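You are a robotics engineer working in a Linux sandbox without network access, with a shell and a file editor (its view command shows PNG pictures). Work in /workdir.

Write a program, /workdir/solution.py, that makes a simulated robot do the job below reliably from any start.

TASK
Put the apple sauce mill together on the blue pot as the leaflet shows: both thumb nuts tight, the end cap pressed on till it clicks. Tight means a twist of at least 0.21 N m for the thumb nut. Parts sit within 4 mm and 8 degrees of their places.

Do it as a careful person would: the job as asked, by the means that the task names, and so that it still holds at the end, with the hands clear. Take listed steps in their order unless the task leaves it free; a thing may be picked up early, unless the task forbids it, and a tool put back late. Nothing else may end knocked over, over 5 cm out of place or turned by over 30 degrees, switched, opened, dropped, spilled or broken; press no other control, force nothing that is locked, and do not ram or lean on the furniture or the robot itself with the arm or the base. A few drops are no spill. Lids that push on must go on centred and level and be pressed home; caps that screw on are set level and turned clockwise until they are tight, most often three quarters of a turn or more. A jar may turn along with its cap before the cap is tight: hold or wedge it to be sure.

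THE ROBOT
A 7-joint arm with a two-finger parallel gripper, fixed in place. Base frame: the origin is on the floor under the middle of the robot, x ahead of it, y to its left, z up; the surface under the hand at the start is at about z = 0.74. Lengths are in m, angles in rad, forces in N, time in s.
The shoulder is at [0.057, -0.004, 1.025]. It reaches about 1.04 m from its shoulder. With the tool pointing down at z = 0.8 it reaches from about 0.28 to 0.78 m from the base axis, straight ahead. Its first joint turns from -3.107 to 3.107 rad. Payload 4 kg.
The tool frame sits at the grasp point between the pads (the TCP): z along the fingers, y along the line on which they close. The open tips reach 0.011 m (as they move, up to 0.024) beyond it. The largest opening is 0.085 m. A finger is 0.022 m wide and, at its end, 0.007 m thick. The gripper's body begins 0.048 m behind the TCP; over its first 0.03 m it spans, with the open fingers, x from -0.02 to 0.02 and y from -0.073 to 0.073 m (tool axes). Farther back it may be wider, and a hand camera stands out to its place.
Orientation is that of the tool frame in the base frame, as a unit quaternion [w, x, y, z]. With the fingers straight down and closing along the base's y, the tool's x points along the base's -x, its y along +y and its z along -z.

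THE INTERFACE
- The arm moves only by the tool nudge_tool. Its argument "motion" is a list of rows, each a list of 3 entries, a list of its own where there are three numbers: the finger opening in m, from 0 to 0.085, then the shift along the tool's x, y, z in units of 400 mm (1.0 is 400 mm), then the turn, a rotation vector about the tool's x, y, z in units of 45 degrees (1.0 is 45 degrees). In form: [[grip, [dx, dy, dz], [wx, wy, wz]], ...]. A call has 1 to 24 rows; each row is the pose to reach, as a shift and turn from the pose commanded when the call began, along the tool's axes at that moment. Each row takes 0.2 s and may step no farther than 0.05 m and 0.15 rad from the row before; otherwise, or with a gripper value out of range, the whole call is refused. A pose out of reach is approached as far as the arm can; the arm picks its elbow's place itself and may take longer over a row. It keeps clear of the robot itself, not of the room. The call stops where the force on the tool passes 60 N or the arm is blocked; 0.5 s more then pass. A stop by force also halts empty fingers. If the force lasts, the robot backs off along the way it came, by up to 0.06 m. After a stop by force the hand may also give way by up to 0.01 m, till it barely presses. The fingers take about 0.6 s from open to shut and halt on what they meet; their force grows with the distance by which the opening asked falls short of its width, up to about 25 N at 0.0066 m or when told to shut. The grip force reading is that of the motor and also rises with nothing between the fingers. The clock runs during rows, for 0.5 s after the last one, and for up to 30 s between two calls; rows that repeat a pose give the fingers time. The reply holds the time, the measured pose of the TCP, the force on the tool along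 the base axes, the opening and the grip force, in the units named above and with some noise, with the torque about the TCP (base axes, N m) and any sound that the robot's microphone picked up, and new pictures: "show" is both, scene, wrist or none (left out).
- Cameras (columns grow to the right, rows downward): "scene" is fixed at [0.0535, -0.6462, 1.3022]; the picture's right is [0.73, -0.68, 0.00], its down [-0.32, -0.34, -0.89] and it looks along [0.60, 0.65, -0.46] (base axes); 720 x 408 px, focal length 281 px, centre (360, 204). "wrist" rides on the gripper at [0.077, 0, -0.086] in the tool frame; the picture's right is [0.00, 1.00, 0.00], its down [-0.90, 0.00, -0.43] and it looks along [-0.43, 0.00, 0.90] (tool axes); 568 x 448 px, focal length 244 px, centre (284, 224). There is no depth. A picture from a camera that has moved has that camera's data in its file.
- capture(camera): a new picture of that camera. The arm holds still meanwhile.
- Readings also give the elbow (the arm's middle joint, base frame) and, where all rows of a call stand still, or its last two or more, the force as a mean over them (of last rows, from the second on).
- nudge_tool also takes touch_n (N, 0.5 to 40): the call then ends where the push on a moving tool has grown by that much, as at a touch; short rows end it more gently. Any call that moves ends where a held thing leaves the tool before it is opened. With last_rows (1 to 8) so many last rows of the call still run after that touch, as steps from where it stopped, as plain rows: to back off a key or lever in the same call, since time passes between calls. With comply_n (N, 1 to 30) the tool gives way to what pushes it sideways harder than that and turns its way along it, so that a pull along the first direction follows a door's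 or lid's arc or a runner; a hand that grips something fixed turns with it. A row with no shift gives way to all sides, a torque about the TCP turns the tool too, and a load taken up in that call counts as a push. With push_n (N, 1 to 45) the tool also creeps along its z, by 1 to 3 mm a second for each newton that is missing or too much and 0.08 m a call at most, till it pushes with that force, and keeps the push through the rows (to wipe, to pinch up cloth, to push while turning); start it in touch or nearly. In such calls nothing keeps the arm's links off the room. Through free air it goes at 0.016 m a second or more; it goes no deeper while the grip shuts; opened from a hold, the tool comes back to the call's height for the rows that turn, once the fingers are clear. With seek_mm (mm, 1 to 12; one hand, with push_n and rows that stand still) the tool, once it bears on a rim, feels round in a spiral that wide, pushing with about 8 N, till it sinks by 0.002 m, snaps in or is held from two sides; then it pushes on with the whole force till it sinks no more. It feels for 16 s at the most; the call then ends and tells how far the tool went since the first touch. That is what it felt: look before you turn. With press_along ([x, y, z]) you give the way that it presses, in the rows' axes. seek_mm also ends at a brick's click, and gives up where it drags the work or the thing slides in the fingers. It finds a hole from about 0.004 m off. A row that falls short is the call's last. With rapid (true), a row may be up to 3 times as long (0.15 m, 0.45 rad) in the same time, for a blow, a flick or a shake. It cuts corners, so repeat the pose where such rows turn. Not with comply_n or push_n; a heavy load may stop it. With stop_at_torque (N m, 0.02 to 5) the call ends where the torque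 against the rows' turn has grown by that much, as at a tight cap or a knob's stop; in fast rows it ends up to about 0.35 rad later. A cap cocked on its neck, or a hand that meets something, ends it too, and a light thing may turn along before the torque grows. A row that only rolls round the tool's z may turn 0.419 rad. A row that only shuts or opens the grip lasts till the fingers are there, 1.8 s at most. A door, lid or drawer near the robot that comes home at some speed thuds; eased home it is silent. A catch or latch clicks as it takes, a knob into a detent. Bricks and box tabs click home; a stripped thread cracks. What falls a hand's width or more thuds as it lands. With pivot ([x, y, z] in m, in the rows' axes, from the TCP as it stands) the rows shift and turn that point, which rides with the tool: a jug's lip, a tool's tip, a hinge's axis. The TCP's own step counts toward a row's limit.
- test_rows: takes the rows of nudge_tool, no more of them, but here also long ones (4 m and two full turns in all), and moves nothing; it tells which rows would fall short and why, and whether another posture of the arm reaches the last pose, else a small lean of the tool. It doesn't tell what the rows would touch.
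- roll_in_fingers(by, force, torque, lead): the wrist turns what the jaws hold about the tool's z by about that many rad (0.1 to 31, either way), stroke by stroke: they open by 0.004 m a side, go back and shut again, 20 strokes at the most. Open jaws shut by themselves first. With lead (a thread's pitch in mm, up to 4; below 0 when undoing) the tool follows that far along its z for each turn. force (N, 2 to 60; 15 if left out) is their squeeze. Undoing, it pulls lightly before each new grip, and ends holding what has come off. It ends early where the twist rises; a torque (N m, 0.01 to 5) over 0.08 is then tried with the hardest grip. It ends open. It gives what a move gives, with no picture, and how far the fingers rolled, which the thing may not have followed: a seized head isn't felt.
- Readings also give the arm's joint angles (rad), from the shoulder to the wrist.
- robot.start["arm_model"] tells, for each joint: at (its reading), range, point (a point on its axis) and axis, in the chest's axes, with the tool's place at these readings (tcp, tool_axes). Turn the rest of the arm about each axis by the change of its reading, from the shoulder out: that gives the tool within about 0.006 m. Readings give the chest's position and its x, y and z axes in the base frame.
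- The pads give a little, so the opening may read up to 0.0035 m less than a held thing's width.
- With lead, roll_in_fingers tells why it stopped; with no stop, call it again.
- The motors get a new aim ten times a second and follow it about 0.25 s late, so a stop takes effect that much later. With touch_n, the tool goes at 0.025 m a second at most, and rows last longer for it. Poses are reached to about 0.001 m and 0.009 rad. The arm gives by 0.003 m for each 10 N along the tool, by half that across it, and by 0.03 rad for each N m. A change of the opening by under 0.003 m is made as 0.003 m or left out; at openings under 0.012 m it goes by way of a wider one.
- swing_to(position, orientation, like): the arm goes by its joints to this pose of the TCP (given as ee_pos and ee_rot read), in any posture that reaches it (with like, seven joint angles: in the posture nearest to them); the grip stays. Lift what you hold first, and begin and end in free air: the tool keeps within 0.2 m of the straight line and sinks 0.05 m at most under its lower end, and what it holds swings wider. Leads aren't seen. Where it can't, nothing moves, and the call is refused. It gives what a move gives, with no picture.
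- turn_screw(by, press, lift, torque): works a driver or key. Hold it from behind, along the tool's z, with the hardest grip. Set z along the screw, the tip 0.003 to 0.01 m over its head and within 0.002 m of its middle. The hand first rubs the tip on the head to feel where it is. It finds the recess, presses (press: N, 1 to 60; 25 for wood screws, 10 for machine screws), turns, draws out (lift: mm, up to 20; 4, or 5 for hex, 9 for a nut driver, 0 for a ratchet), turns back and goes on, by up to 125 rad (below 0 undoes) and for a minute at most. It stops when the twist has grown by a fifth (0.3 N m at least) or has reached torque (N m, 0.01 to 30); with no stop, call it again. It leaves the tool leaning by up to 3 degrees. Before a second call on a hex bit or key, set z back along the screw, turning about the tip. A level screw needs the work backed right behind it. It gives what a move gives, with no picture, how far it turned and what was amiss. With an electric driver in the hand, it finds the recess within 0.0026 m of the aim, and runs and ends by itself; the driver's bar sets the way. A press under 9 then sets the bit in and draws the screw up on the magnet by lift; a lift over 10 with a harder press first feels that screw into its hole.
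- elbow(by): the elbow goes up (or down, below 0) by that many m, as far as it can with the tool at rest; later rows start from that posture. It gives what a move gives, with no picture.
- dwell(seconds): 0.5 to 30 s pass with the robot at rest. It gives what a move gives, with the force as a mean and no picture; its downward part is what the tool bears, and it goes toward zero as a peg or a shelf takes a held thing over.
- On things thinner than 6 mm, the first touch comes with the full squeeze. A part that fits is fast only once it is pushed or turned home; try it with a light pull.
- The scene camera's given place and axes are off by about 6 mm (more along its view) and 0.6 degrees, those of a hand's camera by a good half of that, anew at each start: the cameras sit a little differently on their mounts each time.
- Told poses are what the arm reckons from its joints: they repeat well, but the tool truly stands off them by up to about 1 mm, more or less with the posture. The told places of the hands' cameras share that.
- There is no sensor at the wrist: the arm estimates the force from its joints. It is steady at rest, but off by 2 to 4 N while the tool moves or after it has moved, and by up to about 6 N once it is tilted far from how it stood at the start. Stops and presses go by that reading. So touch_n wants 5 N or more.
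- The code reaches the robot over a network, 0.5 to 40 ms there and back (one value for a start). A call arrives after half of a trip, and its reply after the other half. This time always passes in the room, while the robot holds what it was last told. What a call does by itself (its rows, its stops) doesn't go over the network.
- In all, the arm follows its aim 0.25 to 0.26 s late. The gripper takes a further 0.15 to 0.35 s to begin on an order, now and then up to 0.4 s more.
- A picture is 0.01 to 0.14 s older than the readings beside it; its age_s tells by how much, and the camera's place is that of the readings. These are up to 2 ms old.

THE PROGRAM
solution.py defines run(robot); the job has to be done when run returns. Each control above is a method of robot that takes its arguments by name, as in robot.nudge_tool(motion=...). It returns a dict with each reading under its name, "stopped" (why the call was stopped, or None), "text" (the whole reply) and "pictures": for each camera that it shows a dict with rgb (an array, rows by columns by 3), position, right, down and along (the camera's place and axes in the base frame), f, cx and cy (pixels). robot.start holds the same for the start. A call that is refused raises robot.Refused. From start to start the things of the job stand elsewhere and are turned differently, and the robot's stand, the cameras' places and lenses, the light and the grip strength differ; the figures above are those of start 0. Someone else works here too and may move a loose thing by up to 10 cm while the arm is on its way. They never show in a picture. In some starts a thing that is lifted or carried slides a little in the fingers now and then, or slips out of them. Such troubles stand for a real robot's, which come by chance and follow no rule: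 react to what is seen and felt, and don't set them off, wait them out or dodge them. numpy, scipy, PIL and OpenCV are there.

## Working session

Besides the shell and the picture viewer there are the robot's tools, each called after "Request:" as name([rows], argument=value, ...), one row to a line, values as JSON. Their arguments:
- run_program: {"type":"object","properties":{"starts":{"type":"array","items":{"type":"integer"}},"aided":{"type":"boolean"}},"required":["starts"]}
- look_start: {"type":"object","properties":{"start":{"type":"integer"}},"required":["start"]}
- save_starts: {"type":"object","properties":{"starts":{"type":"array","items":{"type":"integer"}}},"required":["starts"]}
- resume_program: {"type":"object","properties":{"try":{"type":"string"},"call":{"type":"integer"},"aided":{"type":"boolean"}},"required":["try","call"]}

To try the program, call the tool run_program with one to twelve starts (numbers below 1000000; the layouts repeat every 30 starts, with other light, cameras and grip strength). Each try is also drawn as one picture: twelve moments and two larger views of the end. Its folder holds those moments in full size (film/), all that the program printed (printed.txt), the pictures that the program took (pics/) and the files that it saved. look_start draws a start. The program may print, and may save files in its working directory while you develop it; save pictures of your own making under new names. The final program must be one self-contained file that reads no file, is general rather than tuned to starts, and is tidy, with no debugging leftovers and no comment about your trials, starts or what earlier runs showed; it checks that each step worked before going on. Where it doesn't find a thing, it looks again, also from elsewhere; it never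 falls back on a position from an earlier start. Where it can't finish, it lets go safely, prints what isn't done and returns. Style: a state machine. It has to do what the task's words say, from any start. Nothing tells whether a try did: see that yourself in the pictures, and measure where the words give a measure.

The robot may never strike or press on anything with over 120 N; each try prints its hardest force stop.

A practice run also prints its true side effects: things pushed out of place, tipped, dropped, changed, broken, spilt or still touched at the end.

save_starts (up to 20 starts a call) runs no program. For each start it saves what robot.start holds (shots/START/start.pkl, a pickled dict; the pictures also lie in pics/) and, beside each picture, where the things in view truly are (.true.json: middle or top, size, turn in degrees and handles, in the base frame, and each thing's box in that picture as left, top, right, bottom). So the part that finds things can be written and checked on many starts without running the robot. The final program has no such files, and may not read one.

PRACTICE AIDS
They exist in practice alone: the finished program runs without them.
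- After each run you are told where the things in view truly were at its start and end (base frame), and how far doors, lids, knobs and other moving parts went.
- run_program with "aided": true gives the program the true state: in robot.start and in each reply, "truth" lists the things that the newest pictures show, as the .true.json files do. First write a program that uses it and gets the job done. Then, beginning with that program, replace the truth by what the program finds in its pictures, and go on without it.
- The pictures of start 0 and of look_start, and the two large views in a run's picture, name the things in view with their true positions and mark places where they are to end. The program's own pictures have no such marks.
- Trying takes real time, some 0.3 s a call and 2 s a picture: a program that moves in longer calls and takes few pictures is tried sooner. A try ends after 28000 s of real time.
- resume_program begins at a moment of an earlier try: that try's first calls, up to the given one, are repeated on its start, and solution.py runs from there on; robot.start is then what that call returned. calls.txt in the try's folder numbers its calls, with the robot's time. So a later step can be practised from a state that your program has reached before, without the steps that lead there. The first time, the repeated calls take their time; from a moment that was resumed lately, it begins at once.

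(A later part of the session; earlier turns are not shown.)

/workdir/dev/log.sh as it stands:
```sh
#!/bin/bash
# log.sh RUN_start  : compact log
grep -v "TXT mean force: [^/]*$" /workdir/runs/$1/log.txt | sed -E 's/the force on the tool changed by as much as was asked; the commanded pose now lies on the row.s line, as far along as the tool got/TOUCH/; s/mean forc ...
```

Request:
run_program(starts=[96,97,98,99,100,101,102,103,104,105])

```text
start 96: the program ran to its end; ended at 917 s after 309 calls; force stops 0; side effects: none; picture: runs/039_start96/film.png
truly, at the start (base frame, m): mill pot middle [0.755, 0.15, 0.813], turned -90.0 degrees; mill hopper middle [0.773, 0.467, 0.773], turned -86.0 degrees; sieve disc middle [0.604, -0.12, 0.75], turned -117.0 degrees; mill rotor middle [0.615, 0.104, 0.787], turned 52.0 degrees; spacer sleeve middle [0.647, 0.199, 0.755], turned -58.0 degrees; bridge bar middle [0.535, 0.2, 0.745], turned -94.0 degrees; mill crank middle [0.547, -0.255, 0.761], turned 15.0 degrees; thumb nut middle [0.637, 0.405, 0.749], turned -128.0 degrees; thumb nut middle [0.584, 0.489, 0.749], turned 140.0 degrees; end cap middle [0.749, -0.241, 0.748], turned 157.0 degrees
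truly, at the end (base frame, m): mill pot middle [0.714, 0.073, 0.813], turned -94.0 degrees; mill hopper middle [0.714, 0.072, 0.832], turned -94.0 degrees; sieve disc middle [0.713, 0.073, 0.812], turned -97.0 degrees; mill rotor middle [0.714, 0.073, 0.855], turned 86.0 degrees; spacer sleeve middle [0.713, 0.073, 0.849], turned -65.0 degrees; bridge bar middle [0.714, 0.072, 0.87], turned -93.0 degrees; mill crank middle [0.716, 0.107, 0.899], turned 86.0 degrees; thumb nut middle [0.707, -0.03, 0.884], turned 177.0 degrees; thumb nut middle [0.72, 0.177, 0.884], turned 88.0 degrees; end cap middle [0.714, 0.073, 0.901], turned 180.0 degrees; rotor rest middle [0.815, -0.055, 0.756], turned -90.0 degrees; topping spoon middle [0.875, -0.24, 0.809], turned -90.0 degrees; topping spoon middle [0.875, -0.29, 0.809], turned -90.0 degrees; topping spoon middle [0.875, -0.34, 0.809], turned -90.0 degrees; spoon block middle [0.875, -0.345, 0.755], turned -90.0 degrees; caddy deck middle [0.715, -0.408, 0.754], turned -90.0 degrees
the mill is together, both nuts are tight and the cap has clicked

start 97: the program ran to its end; ended at 941 s after 303 calls; force stops 0; side effects: none; picture: runs/039_start97/film.png
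truly, at the start (base frame, m): mill pot middle [0.686, 0.049, 0.813], turned -90.0 degrees; mill hopper middle [0.691, 0.405, 0.773], turned -82.0 degrees; sieve disc middle [0.412, -0.116, 0.75], turned -164.0 degrees; mill rotor middle [0.447, -0.019, 0.787], turned 89.0 degrees; spacer sleeve middle [0.504, 0.179, 0.755], turned -102.0 degrees; bridge bar middle [0.446, 0.149, 0.745], turned 83.0 degrees; mill crank middle [0.593, -0.21, 0.761], turned 114.0 degrees; thumb nut middle [0.568, 0.173, 0.749], turned 46.0 degrees; thumb nut middle [0.383, 0.283, 0.749], turned -59.0 degrees; end cap middle [0.751, -0.275, 0.748], turned 142.0 degrees
truly, at the end (base frame, m): mill pot middle [0.687, 0.049, 0.813], turned -90.0 degrees; mill hopper middle [0.687, 0.048, 0.832], turned -90.0 degrees; sieve disc middle [0.687, 0.048, 0.812], turned -129.0 degrees; mill rotor middle [0.687, 0.048, 0.855], turned 90.0 degrees; spacer sleeve middle [0.687, 0.048, 0.849], turned -112.0 degrees; bridge bar middle [0.687, 0.048, 0.87], turned 90.0 degrees; mill crank middle [0.687, 0.082, 0.899], turned 90.0 degrees; thumb nut middle [0.686, -0.055, 0.884], turned 5.0 degrees; thumb nut middle [0.687, 0.153, 0.884], turned -114.0 degrees; end cap middle [0.687, 0.049, 0.901], turned 176.0 degrees; rotor rest middle [0.715, -0.155, 0.756], turned -90.0 degrees; apple sauce mill leaflet middle [0.918, -0.022, 0.873], turned -83.0 degrees; topping spoon middle [0.775, -0.34, 0.809], turned -90.0 degrees; topping spoon middle [0.775, -0.39, 0.809], turned -90.0 degrees; topping spoon middle [0.775, -0.44, 0.809], turned -90.0 degrees
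approach: the hopper is not where it was
the mill is together, both nuts are tight and the cap has clicked

start 98: the program ran to its end; ended at 820 s after 267 calls; force stops 0; side effects: none; picture: runs/039_start98/film.png
truly, at the start (base frame, m): mill pot middle [0.636, 0.106, 0.813], turned -73.0 degrees; mill hopper middle [0.693, 0.461, 0.773], turned 89.0 degrees; sieve disc middle [0.368, 0.061, 0.75], turned -59.0 degrees; mill rotor middle [0.393, -0.149, 0.787], turned 30.0 degrees; spacer sleeve middle [0.409, 0.33, 0.755], turned 110.0 degrees; bridge bar middle [0.486, 0.045, 0.745], turned -89.0 degrees; mill crank middle [0.391, -0.263, 0.761], turned 114.0 degrees; thumb nut middle [0.633, 0.306, 0.749], turned -98.0 degrees; thumb nut middle [0.48, 0.3, 0.749], turned 123.0 degrees; end cap middle [0.593, -0.155, 0.748], turned -63.0 degrees
truly, at the end (base frame, m): mill pot middle [0.636, 0.106, 0.813], turned -73.0 degrees; mill hopper middle [0.637, 0.106, 0.832], turned 107.0 degrees; sieve disc middle [0.637, 0.105, 0.812], turned -63.0 degrees; mill rotor middle [0.637, 0.106, 0.855], turned 107.0 degrees; spacer sleeve middle [0.636, 0.106, 0.849], turned 77.0 degrees; bridge bar middle [0.637, 0.106, 0.87], turned -73.0 degrees; mill crank middle [0.626, 0.139, 0.899], turned 108.0 degrees; thumb nut middle [0.666, 0.007, 0.884], turned -155.0 degrees; thumb nut middle [0.606, 0.206, 0.884], turned 85.0 degrees; end cap middle [0.637, 0.107, 0.901], turned -37.0 degrees; rotor rest middle [0.665, -0.105, 0.756], turned -90.0 degrees; topping spoon middle [0.725, -0.29, 0.809], turned -90.0 degrees; apple sauce mill leaflet middle [0.879, 0.09, 0.873], turned -89.0 degrees; topping spoon middle [0.725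, -0.34, 0.809], turned -90.0 degrees; topping spoon middle [0.725, -0.39, 0.809], turned -90.0 degrees; spoon block middle [0.725, -0.395, 0.755], turned -90.0 degrees
the mill is together, both nuts are tight and the cap has clicked

start 99: the program ran to its end; ended at 963 s after 333 calls; force stops 0; side effects: none; picture: runs/039_start99/film.png
truly, at the start (base frame, m): mill pot middle [0.644, -0.207, 0.813], turned -96.0 degrees; mill hopper middle [0.663, 0.124, 0.773], turned -89.0 degrees; sieve disc middle [0.409, -0.563, 0.75], turned 175.0 degrees; mill rotor middle [0.685, -0.52, 0.755], turned -22.0 degrees; spacer sleeve middle [0.498, -0.095, 0.755], turned 101.0 degrees; bridge bar middle [0.422, -0.3, 0.745], turned -120.0 degrees; mill crank middle [0.544, -0.476, 0.761], turned -116.0 degrees; thumb nut middle [0.326, -0.001, 0.749], turned 175.0 degrees; thumb nut middle [0.736, -0.039, 0.749], turned 129.0 degrees; end cap middle [0.611, -0.562, 0.748], turned 114.0 degrees; rotor rest middle [0.642, -0.398, 0.756], turned -84.0 degrees
truly, at the end (base frame, m): mill pot middle [0.644, -0.207, 0.813], turned -97.0 degrees; mill hopper middle [0.644, -0.207, 0.832], turned -97.0 degrees; sieve disc middle [0.644, -0.207, 0.812], turned -129.0 degrees; mill rotor middle [0.644, -0.207, 0.855], turned -97.0 degrees; spacer sleeve middle [0.644, -0.208, 0.849], turned 82.0 degrees; bridge bar middle [0.644, -0.207, 0.87], turned -96.0 degrees; mill crank middle [0.64, -0.241, 0.899], turned -97.0 degrees; thumb nut middle [0.656, -0.104, 0.884], turned 161.0 degrees; thumb nut middle [0.632, -0.31, 0.884], turned 75.0 degrees; end cap middle [0.644, -0.208, 0.901], turned 138.0 degrees; apple sauce mill leaflet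 middle [0.896, -0.247, 0.873], turned -89.0 degrees; rotor rest middle [0.642, -0.398, 0.756], turned -84.0 degrees
the mill is together, both nuts are tight and the cap has clicked

start 100: the program ran to its end; ended at 863 s after 295 calls; force stops 0; side effects: none; picture: runs/039_start100/film.png
truly, at the start (base frame, m): mill pot middle [0.576, 0.083, 0.813], turned -90.0 degrees; mill hopper middle [0.736, 0.458, 0.773], turned -85.0 degrees; sieve disc middle [0.459, -0.202, 0.75], turned -141.0 degrees; mill rotor middle [0.724, 0.135, 0.787], turned 94.0 degrees; spacer sleeve middle [0.419, 0.384, 0.755], turned 149.0 degrees; bridge bar middle [0.415, 0.159, 0.745], turned -117.0 degrees; mill crank middle [0.736, -0.205, 0.761], turned 21.0 degrees; thumb nut middle [0.473, 0.345, 0.749], turned 159.0 degrees; thumb nut middle [0.586, 0.335, 0.749], turned -97.0 degrees; end cap middle [0.565, -0.175, 0.748], turned 177.0 degrees
truly, at the end (base frame, m): mill pot middle [0.576, 0.083, 0.813], turned -90.0 degrees; mill hopper middle [0.576, 0.082, 0.832], turned -90.0 degrees; sieve disc middle [0.576, 0.083, 0.812], turned -71.0 degrees; mill rotor middle [0.576, 0.083, 0.854], turned 90.0 degrees; spacer sleeve middle [0.576, 0.083, 0.849], turned 113.0 degrees; bridge bar middle [0.577, 0.082, 0.87], turned -90.0 degrees; mill crank middle [0.576, 0.116, 0.899], turned 90.0 degrees; thumb nut middle [0.576, 0.187, 0.884], turned 107.0 degrees; thumb nut middle [0.576, -0.021, 0.884], turned -155.0 degrees; end cap middle [0.576, 0.083, 0.901], turned -159.0 degrees; rotor rest middle [0.665, -0.105, 0.756], turned -90.0 degrees; topping spoon middle [0.725, -0.29, 0.809], turned -90.0 degrees; apple sauce mill leaflet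 middle [0.879, 0.089, 0.873], turned -87.0 degrees; topping spoon middle [0.725, -0.34, 0.809], turned -90.0 degrees; topping spoon middle [0.725, -0.39, 0.809], turned -90.0 degrees; spoon block middle [0.725, -0.395, 0.755], turned -90.0 degrees
the mill is together, both nuts are tight and the cap has clicked

start 101: the program ran to its end; ended at 1113 s after 407 calls; force stops 0; side effects: none; picture: runs/039_start101/film.png
truly, at the start (base frame, m): mill pot middle [0.734, 0.012, 0.813], turned -95.0 degrees; mill hopper middle [0.753, 0.307, 0.773], turned -91.0 degrees; sieve disc middle [0.617, -0.253, 0.75], turned -179.0 degrees; mill rotor middle [0.718, -0.291, 0.787], turned -81.0 degrees; spacer sleeve middle [0.52, 0.129, 0.755], turned 65.0 degrees; bridge bar middle [0.466, -0.098, 0.745], turned -56.0 degrees; mill crank middle [0.527, -0.382, 0.761], turned 46.0 degrees; thumb nut middle [0.546, 0.068, 0.749], turned -53.0 degrees; thumb nut middle [0.597, 0.009, 0.749], turned 51.0 degrees; end cap middle [0.885, -0.36, 0.748], turned -90.0 degrees
truly, at the end (base frame, m): mill pot middle [0.719, 0.003, 0.813], turned -97.0 degrees; mill hopper middle [0.719, 0.002, 0.832], turned -97.0 degrees; sieve disc middle [0.718, 0.003, 0.812], turned -145.0 degrees; mill rotor middle [0.718, 0.002, 0.855], turned -97.0 degrees; spacer sleeve middle [0.719, 0.002, 0.849], turned 51.0 degrees; bridge bar middle [0.719, 0.003, 0.87], turned -97.0 degrees; mill crank middle [0.714, -0.031, 0.899], turned -98.0 degrees; thumb nut middle [0.731, 0.107, 0.884], turned -84.0 degrees; thumb nut middle [0.706, -0.1, 0.884], turned 23.0 degrees; end cap middle [0.718, 0.002, 0.901], turned -44.0 degrees; rotor rest middle [0.792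, -0.223, 0.756], turned -109.0 degrees; apple sauce mill leaflet middle [0.988, 0.064, 0.873], turned -88.0 degrees; topping spoon middle [0.825, -0.39, 0.809], turned -90.0 degrees
carry: the held thing left the tool; the commanded pose is now the measured one
the mill is together, both nuts are tight and the cap has clicked

start 102: the program ran to its end; ended at 865 s after 282 calls; force stops 0; side effects: none; picture: runs/039_start102/film.png
truly, at the start (base frame, m): mill pot middle [0.666, 0.151, 0.813], turned -75.0 degrees; mill hopper middle [0.685, 0.468, 0.773], turned -115.0 degrees; sieve disc middle [0.417, 0.069, 0.75], turned 158.0 degrees; mill rotor middle [0.605, -0.227, 0.787], turned 125.0 degrees; spacer sleeve middle [0.418, 0.375, 0.755], turned -33.0 degrees; bridge bar middle [0.457, -0.147, 0.745], turned 79.0 degrees; mill crank middle [0.562, -0.063, 0.761], turned -74.0 degrees; thumb nut middle [0.807, 0.152, 0.749], turned 7.0 degrees; thumb nut middle [0.489, 0.304, 0.749], turned -47.0 degrees; end cap middle [0.722, -0.133, 0.748], turned -25.0 degrees
truly, at the end (base frame, m): mill pot middle [0.666, 0.151, 0.813], turned -75.0 degrees; mill hopper middle [0.666, 0.15, 0.832], turned -75.0 degrees; sieve disc middle [0.666, 0.15, 0.812], turned 171.0 degrees; mill rotor middle [0.666, 0.15, 0.855], turned 105.0 degrees; spacer sleeve middle [0.667, 0.15, 0.849], turned -63.0 degrees; bridge bar middle [0.666, 0.151, 0.87], turned 105.0 degrees; mill crank middle [0.675, 0.117, 0.899], turned -74.0 degrees; thumb nut middle [0.639, 0.252, 0.884], turned -15.0 degrees; thumb nut middle [0.692, 0.051, 0.884], turned -91.0 degrees; end cap middle [0.666, 0.15, 0.901], turned 3.0 degrees; rotor rest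 middle [0.715, -0.055, 0.756], turned -90.0 degrees; topping spoon middle [0.775, -0.24, 0.809], turned -90.0 degrees; topping spoon middle [0.775, -0.29, 0.809], turned -90.0 degrees; topping spoon middle [0.775, -0.34, 0.809], turned -90.0 degrees; spoon block middle [0.775, -0.345, 0.755], turned -90.0 degrees; apple sauce mill leaflet middle [0.941, 0.134, 0.873], turned -90.0 degrees
the mill is together, both nuts are tight and the cap has clicked

start 103: the program ran to its end; ended at 882 s after 289 calls; force stops 0; side effects: none; picture: runs/039_start103/film.png
truly, at the start (base frame, m): mill pot middle [0.627, 0.231, 0.813], turned -78.0 degrees; mill hopper middle [0.645, 0.548, 0.773], turned -105.0 degrees; sieve disc middle [0.561, 0.021, 0.75], turned -92.0 degrees; mill rotor middle [0.602, -0.13, 0.787], turned -133.0 degrees; spacer sleeve middle [0.356, 0.534, 0.755], turned -165.0 degrees; bridge bar middle [0.432, 0.127, 0.745], turned -99.0 degrees; mill crank middle [0.765, -0.093, 0.761], turned -165.0 degrees; thumb nut middle [0.447, 0.417, 0.749], turned 23.0 degrees; thumb nut middle [0.484, 0.544, 0.749], turned 20.0 degrees; end cap middle [0.493, -0.093, 0.748], turned -102.0 degrees
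truly, at the end (base frame, m): mill pot middle [0.627, 0.231, 0.813], turned -78.0 degrees; mill hopper middle [0.627, 0.231, 0.832], turned -78.0 degrees; sieve disc middle [0.627, 0.23, 0.812], turned -69.0 degrees; mill rotor middle [0.627, 0.23, 0.854], turned -78.0 degrees; bridge bar middle [0.627, 0.231, 0.87], turned -78.0 degrees; mill crank middle [0.633, 0.197, 0.899], turned -78.0 degrees; thumb nut middle [0.649, 0.13, 0.884], turned -31.0 degrees; thumb nut middle [0.604, 0.333, 0.884], turned -19.0 degrees; end cap middle [0.627, 0.23, 0.901], turned -64.0 degrees; topping spoon middle [0.725, -0.19, 0.809], turned -90.0 degrees; rotor rest middle [0.665, -0.005, 0.756], turned -90.0 degrees; topping spoon middle [0.725, -0.24, 0.809], turned -90.0 degrees; topping spoon middle [0.725, -0.29, 0.809], turned -90.0 degrees; spoon block middle [0.725, -0.295, 0.755], turned -90.0 degrees; topping spoon middle [0.725, -0.34, 0.809], turned -90.0 degrees; apple sauce mill leaflet middle [0.851, 0.171, 0.873], turned -87.0 degrees
the mill is together, both nuts are tight and the cap has clicked

start 104: the program ran to its end; ended at 990 s after 337 calls; force stops 0; side effects: none; picture: runs/039_start104/film.png
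truly, at the start (base frame, m): mill pot middle [0.726, 0.063, 0.813], turned -99.0 degrees; mill hopper middle [0.559, 0.446, 0.773], turned -33.0 degrees; sieve disc middle [0.636, -0.196, 0.75], turned -95.0 degrees; mill rotor middle [0.566, -0.138, 0.781], turned -157.0 degrees; spacer sleeve middle [0.562, 0.169, 0.755], turned 51.0 degrees; bridge bar middle [0.459, -0.06, 0.745], turned 104.0 degrees; mill crank middle [0.853, 0.022, 0.761], turned 97.0 degrees; thumb nut middle [0.452, 0.194, 0.749], turned 173.0 degrees; thumb nut middle [0.586, -0.003, 0.749], turned 24.0 degrees; end cap middle [0.55, -0.259, 0.748], turned -158.0 degrees
truly, at the end (base frame, m): mill pot middle [0.7, 0.053, 0.813], turned -102.0 degrees; mill hopper middle [0.7, 0.052, 0.832], turned -102.0 degrees; sieve disc middle [0.699, 0.052, 0.812], turned -30.0 degrees; mill rotor middle [0.7, 0.053, 0.855], turned -102.0 degrees; bridge bar middle [0.7, 0.053, 0.87], turned 78.0 degrees; mill crank middle [0.706, 0.087, 0.899], turned 79.0 degrees; thumb nut middle [0.679, -0.049, 0.884], turned 118.0 degrees; thumb nut middle [0.721, 0.154, 0.884], turned -2.0 degrees; end cap middle [0.7, 0.054, 0.901], turned -123.0 degrees; rotor rest middle [0.765, -0.155, 0.756], turned -90.0 degrees; topping spoon middle [0.825, -0.34, 0.809], turned -90.0 degrees; apple sauce mill leaflet middle [0.994, 0.05, 0.873], turned -90.0 degrees; topping spoon middle [0.825, -0.39, 0.809], turned -90.0 degrees
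the mill is together, both nuts are tight and the cap has clicked

start 105: the program ran to its end; ended at 1093 s after 391 calls; force stops 0; side effects: none; picture: runs/039_start105/film.png
truly, at the start (base frame, m): mill pot middle [0.683, 0.161, 0.813], turned -88.0 degrees; mill hopper middle [0.713, 0.46, 0.773], turned -80.0 degrees; sieve disc middle [0.599, -0.107, 0.75], turned -71.0 degrees; mill rotor middle [0.474, 0.042, 0.787], turned 170.0 degrees; spacer sleeve middle [0.396, 0.316, 0.755], turned 155.0 degrees; bridge bar middle [0.455, 0.23, 0.745], turned -167.0 degrees; mill crank middle [0.792, -0.163, 0.761], turned -138.0 degrees; thumb nut middle [0.575, 0.389, 0.749], turned 82.0 degrees; thumb nut middle [0.512, 0.452, 0.749], turned 100.0 degrees; end cap middle [0.556, -0.012, 0.748], turned 178.0 degrees; caddy deck middle [0.615, -0.408, 0.754], turned -90.0 degrees; topping spoon middle [0.775, -0.24, 0.809], turned -90.0 degrees; topping spoon middle [0.775, -0.29, 0.809], turned -90.0 degrees; rotor rest middle [0.715, -0.055, 0.756], turned -90.0 degrees; topping spoon middle [0.775, -0.34, 0.809], turned -90.0 degrees
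truly, at the end (base frame, m): mill pot middle [0.616, 0.268, 0.813], turned -88.0 degrees; mill hopper middle [0.617, 0.267, 0.832], turned -88.0 degrees; sieve disc middle [0.617, 0.268, 0.812], turned -42.0 degrees; mill rotor middle [0.618, 0.267, 0.855], turned 91.0 degrees; spacer sleeve middle [0.617, 0.267, 0.849], turned 106.0 degrees; bridge bar middle [0.617, 0.268, 0.87], turned -88.0 degrees; mill crank middle [0.618, 0.233, 0.899], turned -89.0 degrees; thumb nut middle [0.613, 0.372, 0.884], turned 50.0 degrees; thumb nut middle [0.619, 0.164, 0.884], turned 35.0 degrees; end cap middle [0.618, 0.267, 0.901], turned 145.0 degrees; rotor rest middle [0.715, -0.055, 0.756], turned -90.0 degrees; topping spoon middle [0.775, -0.24, 0.809], turned -90.0 degrees; topping spoon middle [0.775, -0.29, 0.809], turned -90.0 degrees; topping spoon middle [0.775, -0.34, 0.809], turned -90.0 degrees; spoon block middle [0.775, -0.345, 0.755], turned -90.0 degrees; apple sauce mill leaflet middle [0.944, 0.15, 0.873], turned -90.0 degrees
approach: the sleeve is not where it was
carry: the held thing left the tool; the commanded pose is now the measured one
the mill is together, both nuts are tight and the cap has clicked
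```

```bash
cd /workdir; cp -r src dev/old/src_039; rm -rf runs/039_*/pics; grep -h -o "heard: [a-z ,]*" runs/03[789]_*/log.txt | sort | uniq -c; grep -h "TXT" runs/03[789]_*/log.txt | sed 's/^.*TXT //; s/|.*//; s/[-0-9.]\+/N/g' | cut -c1-200 | sort | uniq -c | sort -rn | head -20; dev/log.sh 039_start100 260 | grep -A9 -m1 RUN_DOWN
```

```text
     29 heard: snap 
      5 heard: thud 
   4232 mean force: [N, N, N] 
    313 stopped in row N: the force on the tool changed by as much as was asked; the commanded pose now lies on the row's line, as far along as the tool got 
    169 mean force: [N, N, N] / fingers rolled: N / strokes: N / stopped: the twist at the wrist rose to the torque asked for 
    129 mean force: [N, N, N] / fingers rolled: N / strokes: N 
     29 mean force: [N, N, N] / heard: snap 
     11 mean force: [N, N, N] / stopped in row N: the force on the tool changed by as much as was asked; the commanded pose now lies on the row's line, as far along as the tool got 
      3 heard: thud / stopped in row N: the held thing left the tool; the commanded pose is now the measured one 
      2 stopped in row N: the held thing left the tool; the commanded pose is now the measured one 
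      2 heard: thud / stopped: the held thing left the tool; the commanded pose is now the measured one 
      1 mean force: [N, N, N] / stopped in row N: the held thing left the tool; the commanded pose is now the measured one 
[273 #162] RUN_DOWN 
[276 #165] mill v 49 [0.1 0.1 -0. ] share 0.71
[341 #167] TXT fingers rolled: 16.057 / strokes: 6 | z906.6 F [-0.9 -0.7 0.6] w41.5
[415 #168] TXT fingers rolled: 15.708 / strokes: 6 | z904.3 F [-0.5 -0.8 0.2] w41.2
[454 #169] TXT fingers rolled: 5.603 / strokes: 4 / stopped: the twist at the wrist rose to the torque asked for | z903.5 F [-0.4 -0.5 -1.1] w41.2
[454 #169] TIGHTEN 
[466 #170] TXT fingers rolled: 0.017 / strokes: 2 / stopped: the twist at the wrist rose to the torque asked for | z903.7 F [-1.4 -0.6 1.1] w41.2
[478 #171] TXT fingers rolled: 0.0 / strokes: 2 / stopped: the twist at the wrist rose to the torque asked for | z903.7 F [0.2 -0.3 0.1] w41.2
[478 #171] >>> the first nut is tight
[480 #173] MOVE fit second nut pitch 0 cost 0.2 lean 0>0 from [473.1 345.5 740. ] to [575.4 188. 881. ]
```

```bash
cd /workdir && cat dev/build.sh && dev/build.sh && wc -l solution.py && awk 'length>120' solution.py | head && python -c "import solution" && grep -n "open(\|pickle\|imwrite\|truth" solution.py
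```

```text
#!/bin/bash
# usage: build.sh [extra files appended]
cd /workdir && cat src/*.py "$@" > solution.py && python -c "import ast;ast.parse(open('solution.py').read())" && wc -l solution.py
2103 solution.py
2103 solution.py
```

```bash
cd /workdir && sed -n 1,520p solution.py
```

```text
from collections import Counter, namedtuple
from functools import cached_property
from itertools import product

import cv2
import numpy as np
from scipy.spatial import cKDTree
from scipy.spatial.transform import Rotation

MM = 0.001
TABLE = 0.74
UP = np.array([0.0, 0.0, 1.0])


# ---------------------------------------------------------------- poses (4 x 4 matrices)

def pose(at=(0, 0, 0), turn=(0, 0, 0)):
    """A pose from a position and a rotation vector."""
    T = np.eye(4)
    T[:3, :3] = cv2.Rodrigues(np.array(turn, float))[0]
    T[:3, 3] = at
    return T


def shift(x=0.0, y=0.0, z=0.0):
    return pose((x, y, z))


def rot_y(a):
    return pose(turn=(0, a, 0))


def rot_z(a):
    return pose(turn=(0, 0, a))


def inv(T):
    out = np.eye(4)
    out[:3, :3] = T[:3, :3].T
    out[:3, 3] = -T[:3, :3].T @ T[:3, 3]
    return out


def apply(T, points):
    return np.asarray(points) @ T[:3, :3].T + T[:3, 3]


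def moved(T, by=(0, 0, 0), turn=(0, 0, 0)):
    """T shifted, and turned about its own origin, in the axes of the frame it is given in."""
    out = pose(turn=turn) @ T
    out[:3, 3] = T[:3, 3] + by
    return out


def lifted(T, by):
    return moved(T, (0, 0, by))


def drawn_back(T, by):
    return T @ shift(z=-by)


def turn_between(A, B):
    """The rotation vector from A to B, in A's axes."""
    return Rotation.from_matrix(A[:3, :3].T @ B[:3, :3]).as_rotvec()


def distance(A, B):
    return float(np.linalg.norm(A[:3, 3] - B[:3, 3]))


def level_distance(A, B):
    return float(np.linalg.norm(A[:2, 3] - B[:2, 3]))


def yaw_of(T):
    return float(np.arctan2(T[1, 0], T[0, 0]))


def lean_of(T):
    return float(np.arccos(np.clip(T[2, 2], -1, 1)))


def wrap(a, period=2 * np.pi):
    return (a + period / 2) % period - period / 2


def unit(v):
    return v / np.maximum(np.linalg.norm(v, axis=-1, keepdims=True), 1e-12)


# ---------------------------------------------------------------- shapes

class Shape:
    """A surface as triangles, and as short pieces of edge with the normals of the faces beside them."""

    FIELDS = ("point", "tangent", "length", "left", "right", "sharp", "weight", "triangles")

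    def __init__(self, **arrays):
        self.__dict__.update(arrays)

    def __add__(self, other):
        return Shape(**{k: np.concatenate([getattr(self, k), getattr(other, k)]) for k in self.FIELDS})

    def placed(self, T):
        R = T[:3, :3].T
        return Shape(**dict(self.__dict__, point=apply(T, self.point), triangles=apply(T, self.triangles),
                            tangent=self.tangent @ R, left=self.left @ R, right=self.right @ R))

    def twice(self):
        """The shape together with its copy half a turn round."""
        return self + self.placed(rot_z(np.pi))

    def outline(self, eye):
        """Indices of the pieces that show as edges from a point, the shape's own cover left aside."""
        to_eye = eye - self.point
        a = np.einsum("ij,ij->i", self.left, to_eye) > 0
        b = np.einsum("ij,ij->i", self.right, to_eye) > 0
        return np.flatnonzero(np.where(self.sharp, a | b, a != b) & (self.weight > 0))


def pieces(count):
    return max(1, int(np.ceil(count)))


def make_shape(edges, quads, spacing):
    """edges: (from, to, normal, normal, sharp, weight); quads: four corners each; all in mm."""
    rows = []
    for a, b, left, right, sharp, weight in edges:
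        length = np.linalg.norm(b - a)
        n = pieces(length / spacing)
        rows += [(MM * (a + (b - a) * (i + 0.5) / n), (b - a) / length, MM * length / n, left, right, sharp, weight)
                 for i in range(n)]
    quads = MM * np.array(quads, float)
    columns = [np.array(c) for c in zip(*rows)] + [np.concatenate([quads[:, :3], quads[:, [0, 2, 3]]])]
    return Shape(**dict(zip(Shape.FIELDS, columns)))


def lathe(profile, sides=32, spacing=2.0):
    """A turned shape. profile: (radius, height[, weight of that rim]) in mm, outward along the foot, then up."""
    def ring(r, z, angles):
        return np.c_[r * np.cos(angles), r * np.sin(angles), np.full(len(angles), z)]

    angles = np.arange(sides + 1) * 2 * np.pi / sides
    rings = [ring(p[0] / np.cos(np.pi / sides), p[1], angles) for p in profile]
    normals = [unit(ring(b[1] - a[1], a[0] - b[0], angles + np.pi / sides)) for a, b in zip(profile, profile[1:])]
    edges, quads = [], []
    for i, p in enumerate(profile):
        below, above = normals[max(i - 1, 0)], normals[min(i, len(normals) - 1)]
        sharp = below is above or below[0] @ above[0] < 0.8
        for k in range(sides):
            if p[0] > 0:
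                edges.append((rings[i][k], rings[i][k + 1], below[k], above[k], sharp, p[2] if len(p) > 2 else 1))
            if i < len(normals):
                quads.append([rings[i][k], rings[i][k + 1], rings[i + 1][k + 1], rings[i + 1][k]])
                if abs(above[0, 2]) < 0.95:
                    edges.append((rings[i][k], rings[i + 1][k], above[k], above[(k - 1) % sides], False, 1))
    return make_shape(edges, quads, spacing)


def block(x, y, z, foot=1.0, spacing=2.0):
    """A box between two limits on each axis, in mm; foot is the weight of its lower edges."""
    low, high = ([np.array([x[i], y[j], h], float) for i, j in ((0, 0), (1, 0), (1, 1), (0, 1))] for h in z)
    sides = [np.array(n, float) for n in ((0, -1, 0), (1, 0, 0), (0, 1, 0), (-1, 0, 0))]
    edges, quads = [], [low[::-1], high]
    for k in range(4):
        m = (k + 1) % 4
        edges += [(high[k], high[m], UP, sides[k], True, 1), (low[k], low[m], -UP, sides[k], True, foot),
                  (low[k], high[k], sides[k], sides[k - 1], True, foot)]
        quads.append([low[k], low[m], high[m], high[k]])
    return make_shape(edges, quads, spacing)


def sheet(corners, spacing=2.0):
    """A thin plate with the given corners in mm."""
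    c = np.array(corners, float)
    edges = [(a, b, UP, -UP, True, 1) for a, b in zip(c, np.roll(c, -1, axis=0))]
    return make_shape(edges, [[c[0], a, b, b] for a, b in zip(c[1:], c[2:])], spacing)


def bore(radius, z, x=0.0, weight=1.0):
    """The mouth of a hole in an upper face."""
    return lathe([(radius + 0.01, z, 0), (radius, z, weight)], sides=24).placed(shift(MM * x))


def covered(points, triangles):
    """Which points a triangle hides from the origin."""
    if len(points) > 500:
        return np.concatenate([covered(half, triangles) for half in np.array_split(points, 2)])
    a, b, c = triangles[:, 0], triangles[:, 1], triangles[:, 2]
    normal = np.cross(b - a, c - a)
    side = np.einsum("ij,ij->i", normal, a)
    keep = np.abs(side) > 1e-13
    a, b, c, normal, side = a[keep], b[keep], c[keep], normal[keep], side[keep]
    sign = np.sign(side)[:, None]
    near = (points * (1 - 1.2 * MM / np.linalg.norm(points, axis=1, keepdims=True))).astype(np.float32)
    hit = near @ (normal / side[:, None]).T.astype(np.float32) > 1
    for u, v in ((a, b), (b, c), (c, a)):
        hit &= near @ (np.cross(u, v) * sign).T.astype(np.float32) > 0
    return hit.any(axis=1)


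# ---------------------------------------------------------------- the hand

CAMERA = pose((0.0762, 0.0, -0.0858)) @ rot_y(-0.4443) @ rot_z(np.pi / 2)


def tip_of(opening):
    """How far the finger tips reach beyond the TCP at an opening."""
    return np.interp(opening, (0, 0.02, 0.04, 0.06, 0.085), (0.0242, 0.0238, 0.0218, 0.0183, 0.011))


def corners_of(x, y, z):
    return np.array([(i, j, k) for i in x for j in y for k in z])


def finger_ends(opening):
    """The corners of the finger tips, in the tool's frame."""
    return corners_of((-0.011, 0.011), (-opening / 2 - 0.007, opening / 2 + 0.007), (tip_of(opening),))


def hand_hulls(opening):
    """Corner points of convex bodies that hold the fingers and the palm, in the tool's frame."""
    half, tip = opening / 2, tip_of(opening) - 0.001
    pad = corners_of((-0.011, 0.011), (half, half + 0.0075), (tip, tip - 0.038))
    back = corners_of((-0.008, 0.008), (half + 0.003, half + 0.015), (tip - 0.008, tip - 0.04))
    link = np.vstack([corners_of((-0.015, 0.015), (half, half + 0.031), (tip - 0.038, tip - 0.05)),
                      corners_of((-0.02, 0.02), (0.004 + half / 3, 0.075), (-0.07,))])
    palm = corners_of((-0.02, 0.02), (-0.03, 0.03), (-0.053, -0.07))
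    return [h * (1, side, 1) for h in (pad, back, link) for side in (1, -1)] + [palm]


def hand_balls(opening):
    """Balls (x, y, z, radius) that fill the fingers, the hand, its camera and the wrist, in the tool's frame."""
    half, tip = opening / 2, tip_of(opening)
    side = [(x, half + 0.005, tip - z, 0.0055) for x in (-0.006, 0.006) for z in (0.0055, 0.013)]
    side += [(x, half + 0.0075, tip - z, 0.008) for x in (-0.003, 0.003) for z in (0.02, 0.03)]
    side += [(0, half + 0.016, tip - z, 0.016) for z in (0.048, 0.06)]
    side += [(0, y, -0.068, 0.02) for y in (0.015, 0.035, 0.053)]
    link = np.linspace((0.013, -0.085), (half + 0.008, tip - 0.05), 4)
    side += [(x, y, z, 0.01) for x in (-0.011, 0.011) for y, z in link]
    side += [(x, 0.022, -0.1, 0.022) for x in (-0.018, 0.018)]
    middle = [(0, 0, -0.1, 0.04), (0.05, 0, -0.1, 0.028), (0.08, 0, -0.097, 0.028)]
    middle += [(0, 0, -z, 0.048) for z in np.arange(0.135, 0.33, 0.035)]
    return np.vstack([side, np.array(side) * (1, -1, 1, 1), middle])


# ---------------------------------------------------------------- the parts (mm, from the foot's middle)

STUD = 104
PITCH = 1 * MM


def rounded_top(radius, top, fillet):
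    return [(radius - fillet * (1 - np.cos(a)), top - fillet * (1 - np.sin(a)))
            for a in np.linspace(0, np.pi / 2, 4)] + [(0, top)]


def pot_shape():
    post = lathe([(7.45, 74.4), (7.45, 121.7), (2.85, 121.7), (2.85, 146, 0), (2, 147), (0, 147)], 16)
    lug = block((78, 119), (-17.7, 17.7), (70.4, 74.4), foot=0.3) + post.placed(shift(STUD * MM))
    return lathe([(77.7, 0, 0.3), (77.7, 79.3), (73, 79.3), (73, 8, 0), (0, 8)], 48, 4) + lug.twice()


def ears_shape():
    ear = block((85, 119), (-14, 14), (64, 66), foot=0.5) + bore(4, 66, STUD, weight=1.5)
    ear.weight = ear.weight * (ear.point[:, 0] > 87 * MM)
    return ear.twice()


def hopper_shape():
    outside = [(54, 0, 0.3), (54, 12, 0), (86.7, 66)]
    inside = [(84.6, 66), (52.2, 9.7, 0.5), (52.2, 2.8, 0.5), (43, 2.8), (43, 0, 0)]
    return lathe(outside + inside, 48, 4) + ears_shape()


def disc_shape():
    hub = [(10, 3), (10, 20), (4.5, 20), (3.3, 19), (3.3, 8, 0), (0, 8)]
    return lathe([(0, 0), (50.6, 0, 0.3), (50.6, 3)] + hub, 40, 3)


def rotor_shape():
    blade = sheet([(12, -8.7, 16.8), (40.3, -24, 2.8), (47.2, 0, 14.8), (40.2, 24, 26.4), (12, 8.6, 24.9)])
    shaft = lathe([(0, 0), (2.8, 0, 0), (2.8, 15, 0), (12.5, 15), (12.5, 27), (5, 27), (5, 73), (0, 73)], 24)
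    pin = lathe([(2.8, 84), (2.8, 94, 0), (2, 95), (0, 95)], 16)
    return shaft + block((-3.5, 3.5), (-3.5, 3.5), (73, 84)) + pin + blade.twice()


def nut_shape():
    wheel = [(3.3, 0), (7.5, 0, 0.7), (7.5, 4.9, 0.5), (13.3, 4.9), (13.3, 17.8), (3.2, 17.8), (3.2, 0, 0)]
    return lathe(wheel, 24, 1.5) + bore(6.3, 17.8)


def crank_shape():
    hole = sheet([(-4.2, -4.2, 12.1), (4.2, -4.2, 12.1), (4.2, 4.2, 12.1), (-4.2, 4.2, 12.1)])
    knob = lathe([(7.3, 5), (11.85, 17)] + rounded_top(11.85, 42, 5), 24).placed(shift(64 * MM))
    return block((-11, 11), (-11, 11), (0, 12.1), 0.3) + hole + block((11, 72.5), (-7.8, 7.8), (0, 5), 0.3) + knob


SHAPES = {
    "pot": pot_shape(),
    "hopper": hopper_shape(),
    "ears": ears_shape(),
    "disc": disc_shape(),
    "rotor": rotor_shape(),
    "sleeve": lathe([(5.6, 0), (10.4, 0), (10.4, 30), (5.6, 30), (5.6, 0, 0)], 24, 1.5),
    "bar": block((-119, 119), (-12, 12), (0, 10), 0.3) + bore(5.5, 10) + bore(3.6, 10, STUD).twice(),
    "nut": nut_shape(),
    "crank": crank_shape(),
    "cap": lathe([(0, 10, 0), (3.1, 10, 0), (3.1, 0, 2), (9.3, 0)] + rounded_top(9.3, 16, 3), 24, 1.5),
}


def fibonacci_sphere(count):
    z = 1 - (2 * np.arange(count) + 1) / count
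    a = np.arange(count) * np.pi * (3 - np.sqrt(5))
    return np.c_[np.sqrt(1 - z * z) * np.cos(a), np.sqrt(1 - z * z) * np.sin(a), z].astype(np.float32)


SIDES = fibonacci_sphere(150)


def thinned(points, cell):
    return points[np.unique(np.round(points / cell), axis=0, return_index=True)[1]]


def cloud_of(shape):
    """Points all over a shape's surface."""
    a, b, c = shape.triangles.transpose(1, 0, 2)
    area = np.linalg.norm(np.cross(b - a, c - a), axis=1) / 2
    random = np.random.default_rng(0)
    count = int(area.sum() / (2 * MM) ** 2)
    chosen = shape.triangles[random.choice(len(area), count, p=area / area.sum())]
    return thinned(np.vstack([shape.point, np.einsum("ij,ijk->ik", random.dirichlet([1, 1, 1], count), chosen)]), 0.003)


class Kind:
    """What is known about a part before it is seen.

    period: the turn about its axis after which it looks the same (0: any turn). spots: points inside it
    with the paint they show. rests: which way is up, in its own axes, in each way that it can lie.
    """

    def __init__(self, name, period, spots, rests=()):
        self.name, self.shape, self.period = name, SHAPES[name], period
        self.paints = [s[0] for s in spots]
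        self.spots = MM * np.array([s[1:] for s in spots], float)
        self.middle = (self.shape.point.min(axis=0) + self.shape.point.max(axis=0)) / 2
        self.size = float(np.linalg.norm(self.shape.point - self.middle, axis=1).max())
        self.cloud = cloud_of(self.shape)
        self.rests = [self.resting(unit(np.array(up, float))) for up in (UP, *rests)]
        self.sketches = np.array([self.sketch(side) for side in SIDES], np.float32)

    def resting(self, up):
        """The pose in which the part lies on the table with that side up."""
        axis = unit(np.cross(up, UP) + [1e-9, 0, 0])
        return shift(z=TABLE - (self.shape.point @ up).min()) @ pose(turn=axis * np.arccos(up[2]))

    def at_rest(self, T):
        """Whether a pose is exactly one of those on the table; the rotor's are not known well enough for that."""
        return self.name != "rotor" and any(np.allclose(T[2], rest[2], atol=1e-6) for rest in self.rests)

    def sketch(self, side, count=64):
        """Evenly spread points of the edges that show from one side, and their tangents."""
        shape, eye = self.shape, self.middle + 0.3 * side
        index = shape.outline(eye)
        index = index[~covered(shape.point[index] - eye, shape.triangles - eye)]
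        across = np.linalg.norm(np.cross(shape.tangent[index], side), axis=1)
        seen = np.cumsum((shape.weight * shape.length)[index] * across)
        index = index[np.searchsorted(seen, (np.arange(count) + 0.5) / count * seen[-1])]
        return shape.point[index], shape.tangent[index]


def around(paint, radius, z, count=4):
    return [(paint, radius * np.cos(a), radius * np.sin(a), z) for a in np.arange(count) * 2 * np.pi / count]


KINDS = {kind.name: kind for kind in (
    Kind("pot", np.pi, [("blue", x, y, 74) for x in (90, -90) for y in (0, 12, -12)]),
    Kind("hopper", np.pi, around("steel", 85, 66, 8)),
    Kind("ears", np.pi, around("steel", STUD, 66, 2)),
    Kind("disc", 0, [("steel", 0, 0, 10)] + around("steel", 36, 3)),
    Kind("rotor", np.pi, [("steel", 0, 0, z) for z in (22, 50, 85)] + around("steel", 36, 17, 2),
         [(-0.271, -0.455, 0.848), (-0.074, 0.964, -0.254)]),
    Kind("sleeve", 0, [("green", 0, 0, 15)] + around("green", 8, 24), [(1, 0, 0)]),
    Kind("bar", np.pi, [("red", x, 0, 8) for x in (20, -20, 60, -60, 92, -92)]),
    Kind("nut", 0, [("black", 0, 0, 8)] + around("black", 10, 14), [(1, 0, 0), (0, 0, -1), (-0.65, 0, 0.76)]),
    Kind("crank", 2 * np.pi, [("wood", 64, 0, 28), ("steel", 0, 0, 8), ("steel", 25, 0, 3)],
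         [(0.013, 1, 0), (0.013, -1, 0), (0.407, 0, -0.913)]),
    Kind("cap", 0, [("yellow", 0, 0, 9)], [(1, 0, 0), (0, 0, -1)]),
)}


# ---------------------------------------------------------------- pictures

FINE = 8192


def rigid(position, x, y, z):
    u, _, vt = np.linalg.svd(np.stack([x, y, z], axis=1))
    T = np.eye(4)
    T[:3, :3], T[:3, 3] = u @ vt, position
    return T


def sample(image, uv, mode=cv2.INTER_LINEAR):
    """The image's values at an array of pixel positions; zero outside."""
    flat = uv.reshape(-1, 2).astype(np.float32)
    padded = np.zeros((-(-max(len(flat), 1) // 1024) * 1024, 2), np.float32)
    padded[:len(flat)] = flat
    out = cv2.remap(image, padded.reshape(-1, 1024, 2), None, mode)
    return out.reshape(len(padded), -1)[:len(flat)].reshape(uv.shape[:-1] + image.shape[2:])


class View:
    """A picture of the hand's camera, with the pose it was taken from and its colour gradients."""

    def __init__(self, picture, opening, mount):
        self.rgb = picture["rgb"]
        self.f = picture["f"]
        self.centre = np.array([picture["cx"], picture["cy"]], np.float32) - 0.5
        self.told = rigid(*(picture[k] for k in ("position", "right", "down", "along")))
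        self.tool = self.told @ inv(CAMERA)
        self.opening = opening
        self.remount(mount)
        smooth = cv2.GaussianBlur(self.rgb.astype(np.float32), (0, 0), 0.7)
        level = cv2.GaussianBlur(smooth.mean(axis=2), (0, 0), 3)[..., None] + 25
        gx, gy = (cv2.Scharr(smooth, cv2.CV_32F, dx, 1 - dx, scale=1 / 32) / level for dx in (1, 0))
        self.grain = float(np.median(np.linalg.norm(gx[:250], axis=2)))
        self.gradients = [np.round(g * FINE).astype(np.int16) for g in (gx, gy)]

    @cached_property
    def tensor(self):
        """At each pixel: cosine and sine of twice the angle of an edge's normal, and its strength; up to 127."""
        gx, gy = (g / np.float32(FINE) for g in self.gradients)
        xx, yy, xy = ((a * b).sum(axis=2) for a, b in ((gx, gx), (gy, gy), (gx, gy)))
        tensor = np.dstack([xx - yy, 2 * xy, xx + yy]) / (xx + yy + (2.5 * self.grain + 0.015) ** 2)[..., None]
        return np.round(127 * tensor).astype(np.int8)

    @cached_property
    def paints(self):
        return {name: np.round(255 * match).astype(np.uint8) for name, match in paints_of(self).items()}

    def remount(self, mount):
        """Takes on a correction of the camera's told place on the hand."""
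        self.camera = self.told @ mount
        self.free = self.clear_of_hand(mount)
        self.open = self.free.copy()
        self.fields = {}

    def edge_directions(self, uv, blur):
        """The first two numbers of the tensor, up to 1, for the edges within about blur of these pixels."""
        level = int(np.clip(np.round(2 * np.log2(max(blur, 1))), 0, 6))
        if level not in self.fields:
            blur = 2 ** (level / 2)
            field = (self.tensor[..., :2] * self.open[..., None]).astype(np.float32)
            field = cv2.GaussianBlur(field, (0, 0), blur) * (0.7 + 0.5 * blur)
            field /= np.maximum(np.hypot(field[..., :1], field[..., 1:]) / 127, 1)
            self.fields[level] = np.round(field + 127).astype(np.uint8)
        return sample(self.fields[level], uv) / np.float32(127) - 1

    def hide(self, shape, T):
        """Leaves what a known thing covers out of later searches."""
        mask = np.ones_like(self.open)
        for corners in np.round(self.project(apply(T, shape.triangles))).clip(-2000, 2000).astype(np.int32):
            cv2.fillConvexPoly(mask, corners, 0)
        self.open *= cv2.erode(mask, np.ones((5, 5), np.uint8))
        self.fields = {}

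    def clear_of_hand(self, mount):
        mask = np.ones(self.rgb.shape[:2], np.uint8)
        for hull in hand_hulls(self.opening):
            corners = self.pixels(apply(inv(CAMERA @ mount), hull))
            cv2.fillConvexPoly(mask, cv2.convexHull(np.round(corners).astype(np.int32)), 0)
        return cv2.erode(mask, np.ones((5, 5), np.uint8), borderValue=0)

    def pixels(self, points):
        """Pixel positions of points in the camera's frame."""
        return points[..., :2] * (float(self.f) / np.maximum(points[..., 2:], 0.005)) + self.centre

    def project(self, points):
        return self.pixels(apply(inv(self.camera), points))

    def edges(self, shape, T, cover=None, masked=True):
        """The pieces of a shape at T (camera frame) that show: indices, pixels, normals and weights."""
        index = shape.outline(inv(T)[:3, 3])
        points = apply(T, shape.point[index])
        uv = self.pixels(points)
        seen = sample(self.free if masked else np.ones_like(self.free), uv, cv2.INTER_NEAREST) > 0
        triangles = apply(T, shape.triangles)
        if cover is not None:
            triangles = np.concatenate([triangles, apply(inv(self.camera), cover)])
        seen[seen] = ~covered(points[seen], triangles)
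        index, points, uv = index[seen], points[seen], uv[seen]
        along = self.pixels(points + shape.tangent[index] @ T[:3, :3].T * shape.length[index, None]) - uv
        weight = shape.weight[index] * np.minimum(np.linalg.norm(along, axis=1), 4) / 4
        return index, uv, unit(along[:, ::-1] * [1, -1]), weight

    def nearest_edges(self, uv, normal, reach):
        """For each pixel, how far along its normal the likeliest edge lies, and how clear it is (0 to 1)."""
        steps = np.arange(-np.ceil(4 * reach + 2), np.ceil(4 * reach + 2) + 1) / 2
        spots = uv[:, None] + steps[:, None] * normal[:, None]
        gx, gy = (sample(g, spots, cv2.INTER_CUBIC) / FINE for g in self.gradients)
        nx, ny = normal[:, None, :1], normal[:, None, 1:]
        across, along = np.linalg.norm(gx * nx + gy * ny, axis=2), np.linalg.norm(gx * ny - gy * nx, axis=2)
        before, here, after = across[:, :-2], across[:, 1:-1], across[:, 2:]
        clear = here ** 2 / (here ** 2 + 6 * along[:, 1:-1] ** 2 + (2 * self.grain + 0.008) ** 2)
        clear *= (here > before) & (here >= after)
        offset = steps[1:-1] + 0.25 * (after - before) / np.maximum(2 * here - before - after, 1e-9)
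        best = np.argmax(clear * here ** 0.3 * np.exp(-0.5 * (offset / reach) ** 2), axis=1)[:, None]
        clear = np.take_along_axis(clear, best, 1)[:, 0]
        return np.take_along_axis(offset, best, 1)[:, 0] * (clear > 0), clear


def adjust(sights, spread, reaches, start=None):
    """Finds the numbers x that lay the shapes' edges on those of the pictures.

    sights(x) lists (view, shape, pose in the camera's frame, options of View.edges); spread is how far each
    number may stray from 0. Gives x, the share of the edges that were met, and x's standard errors.
    """
```

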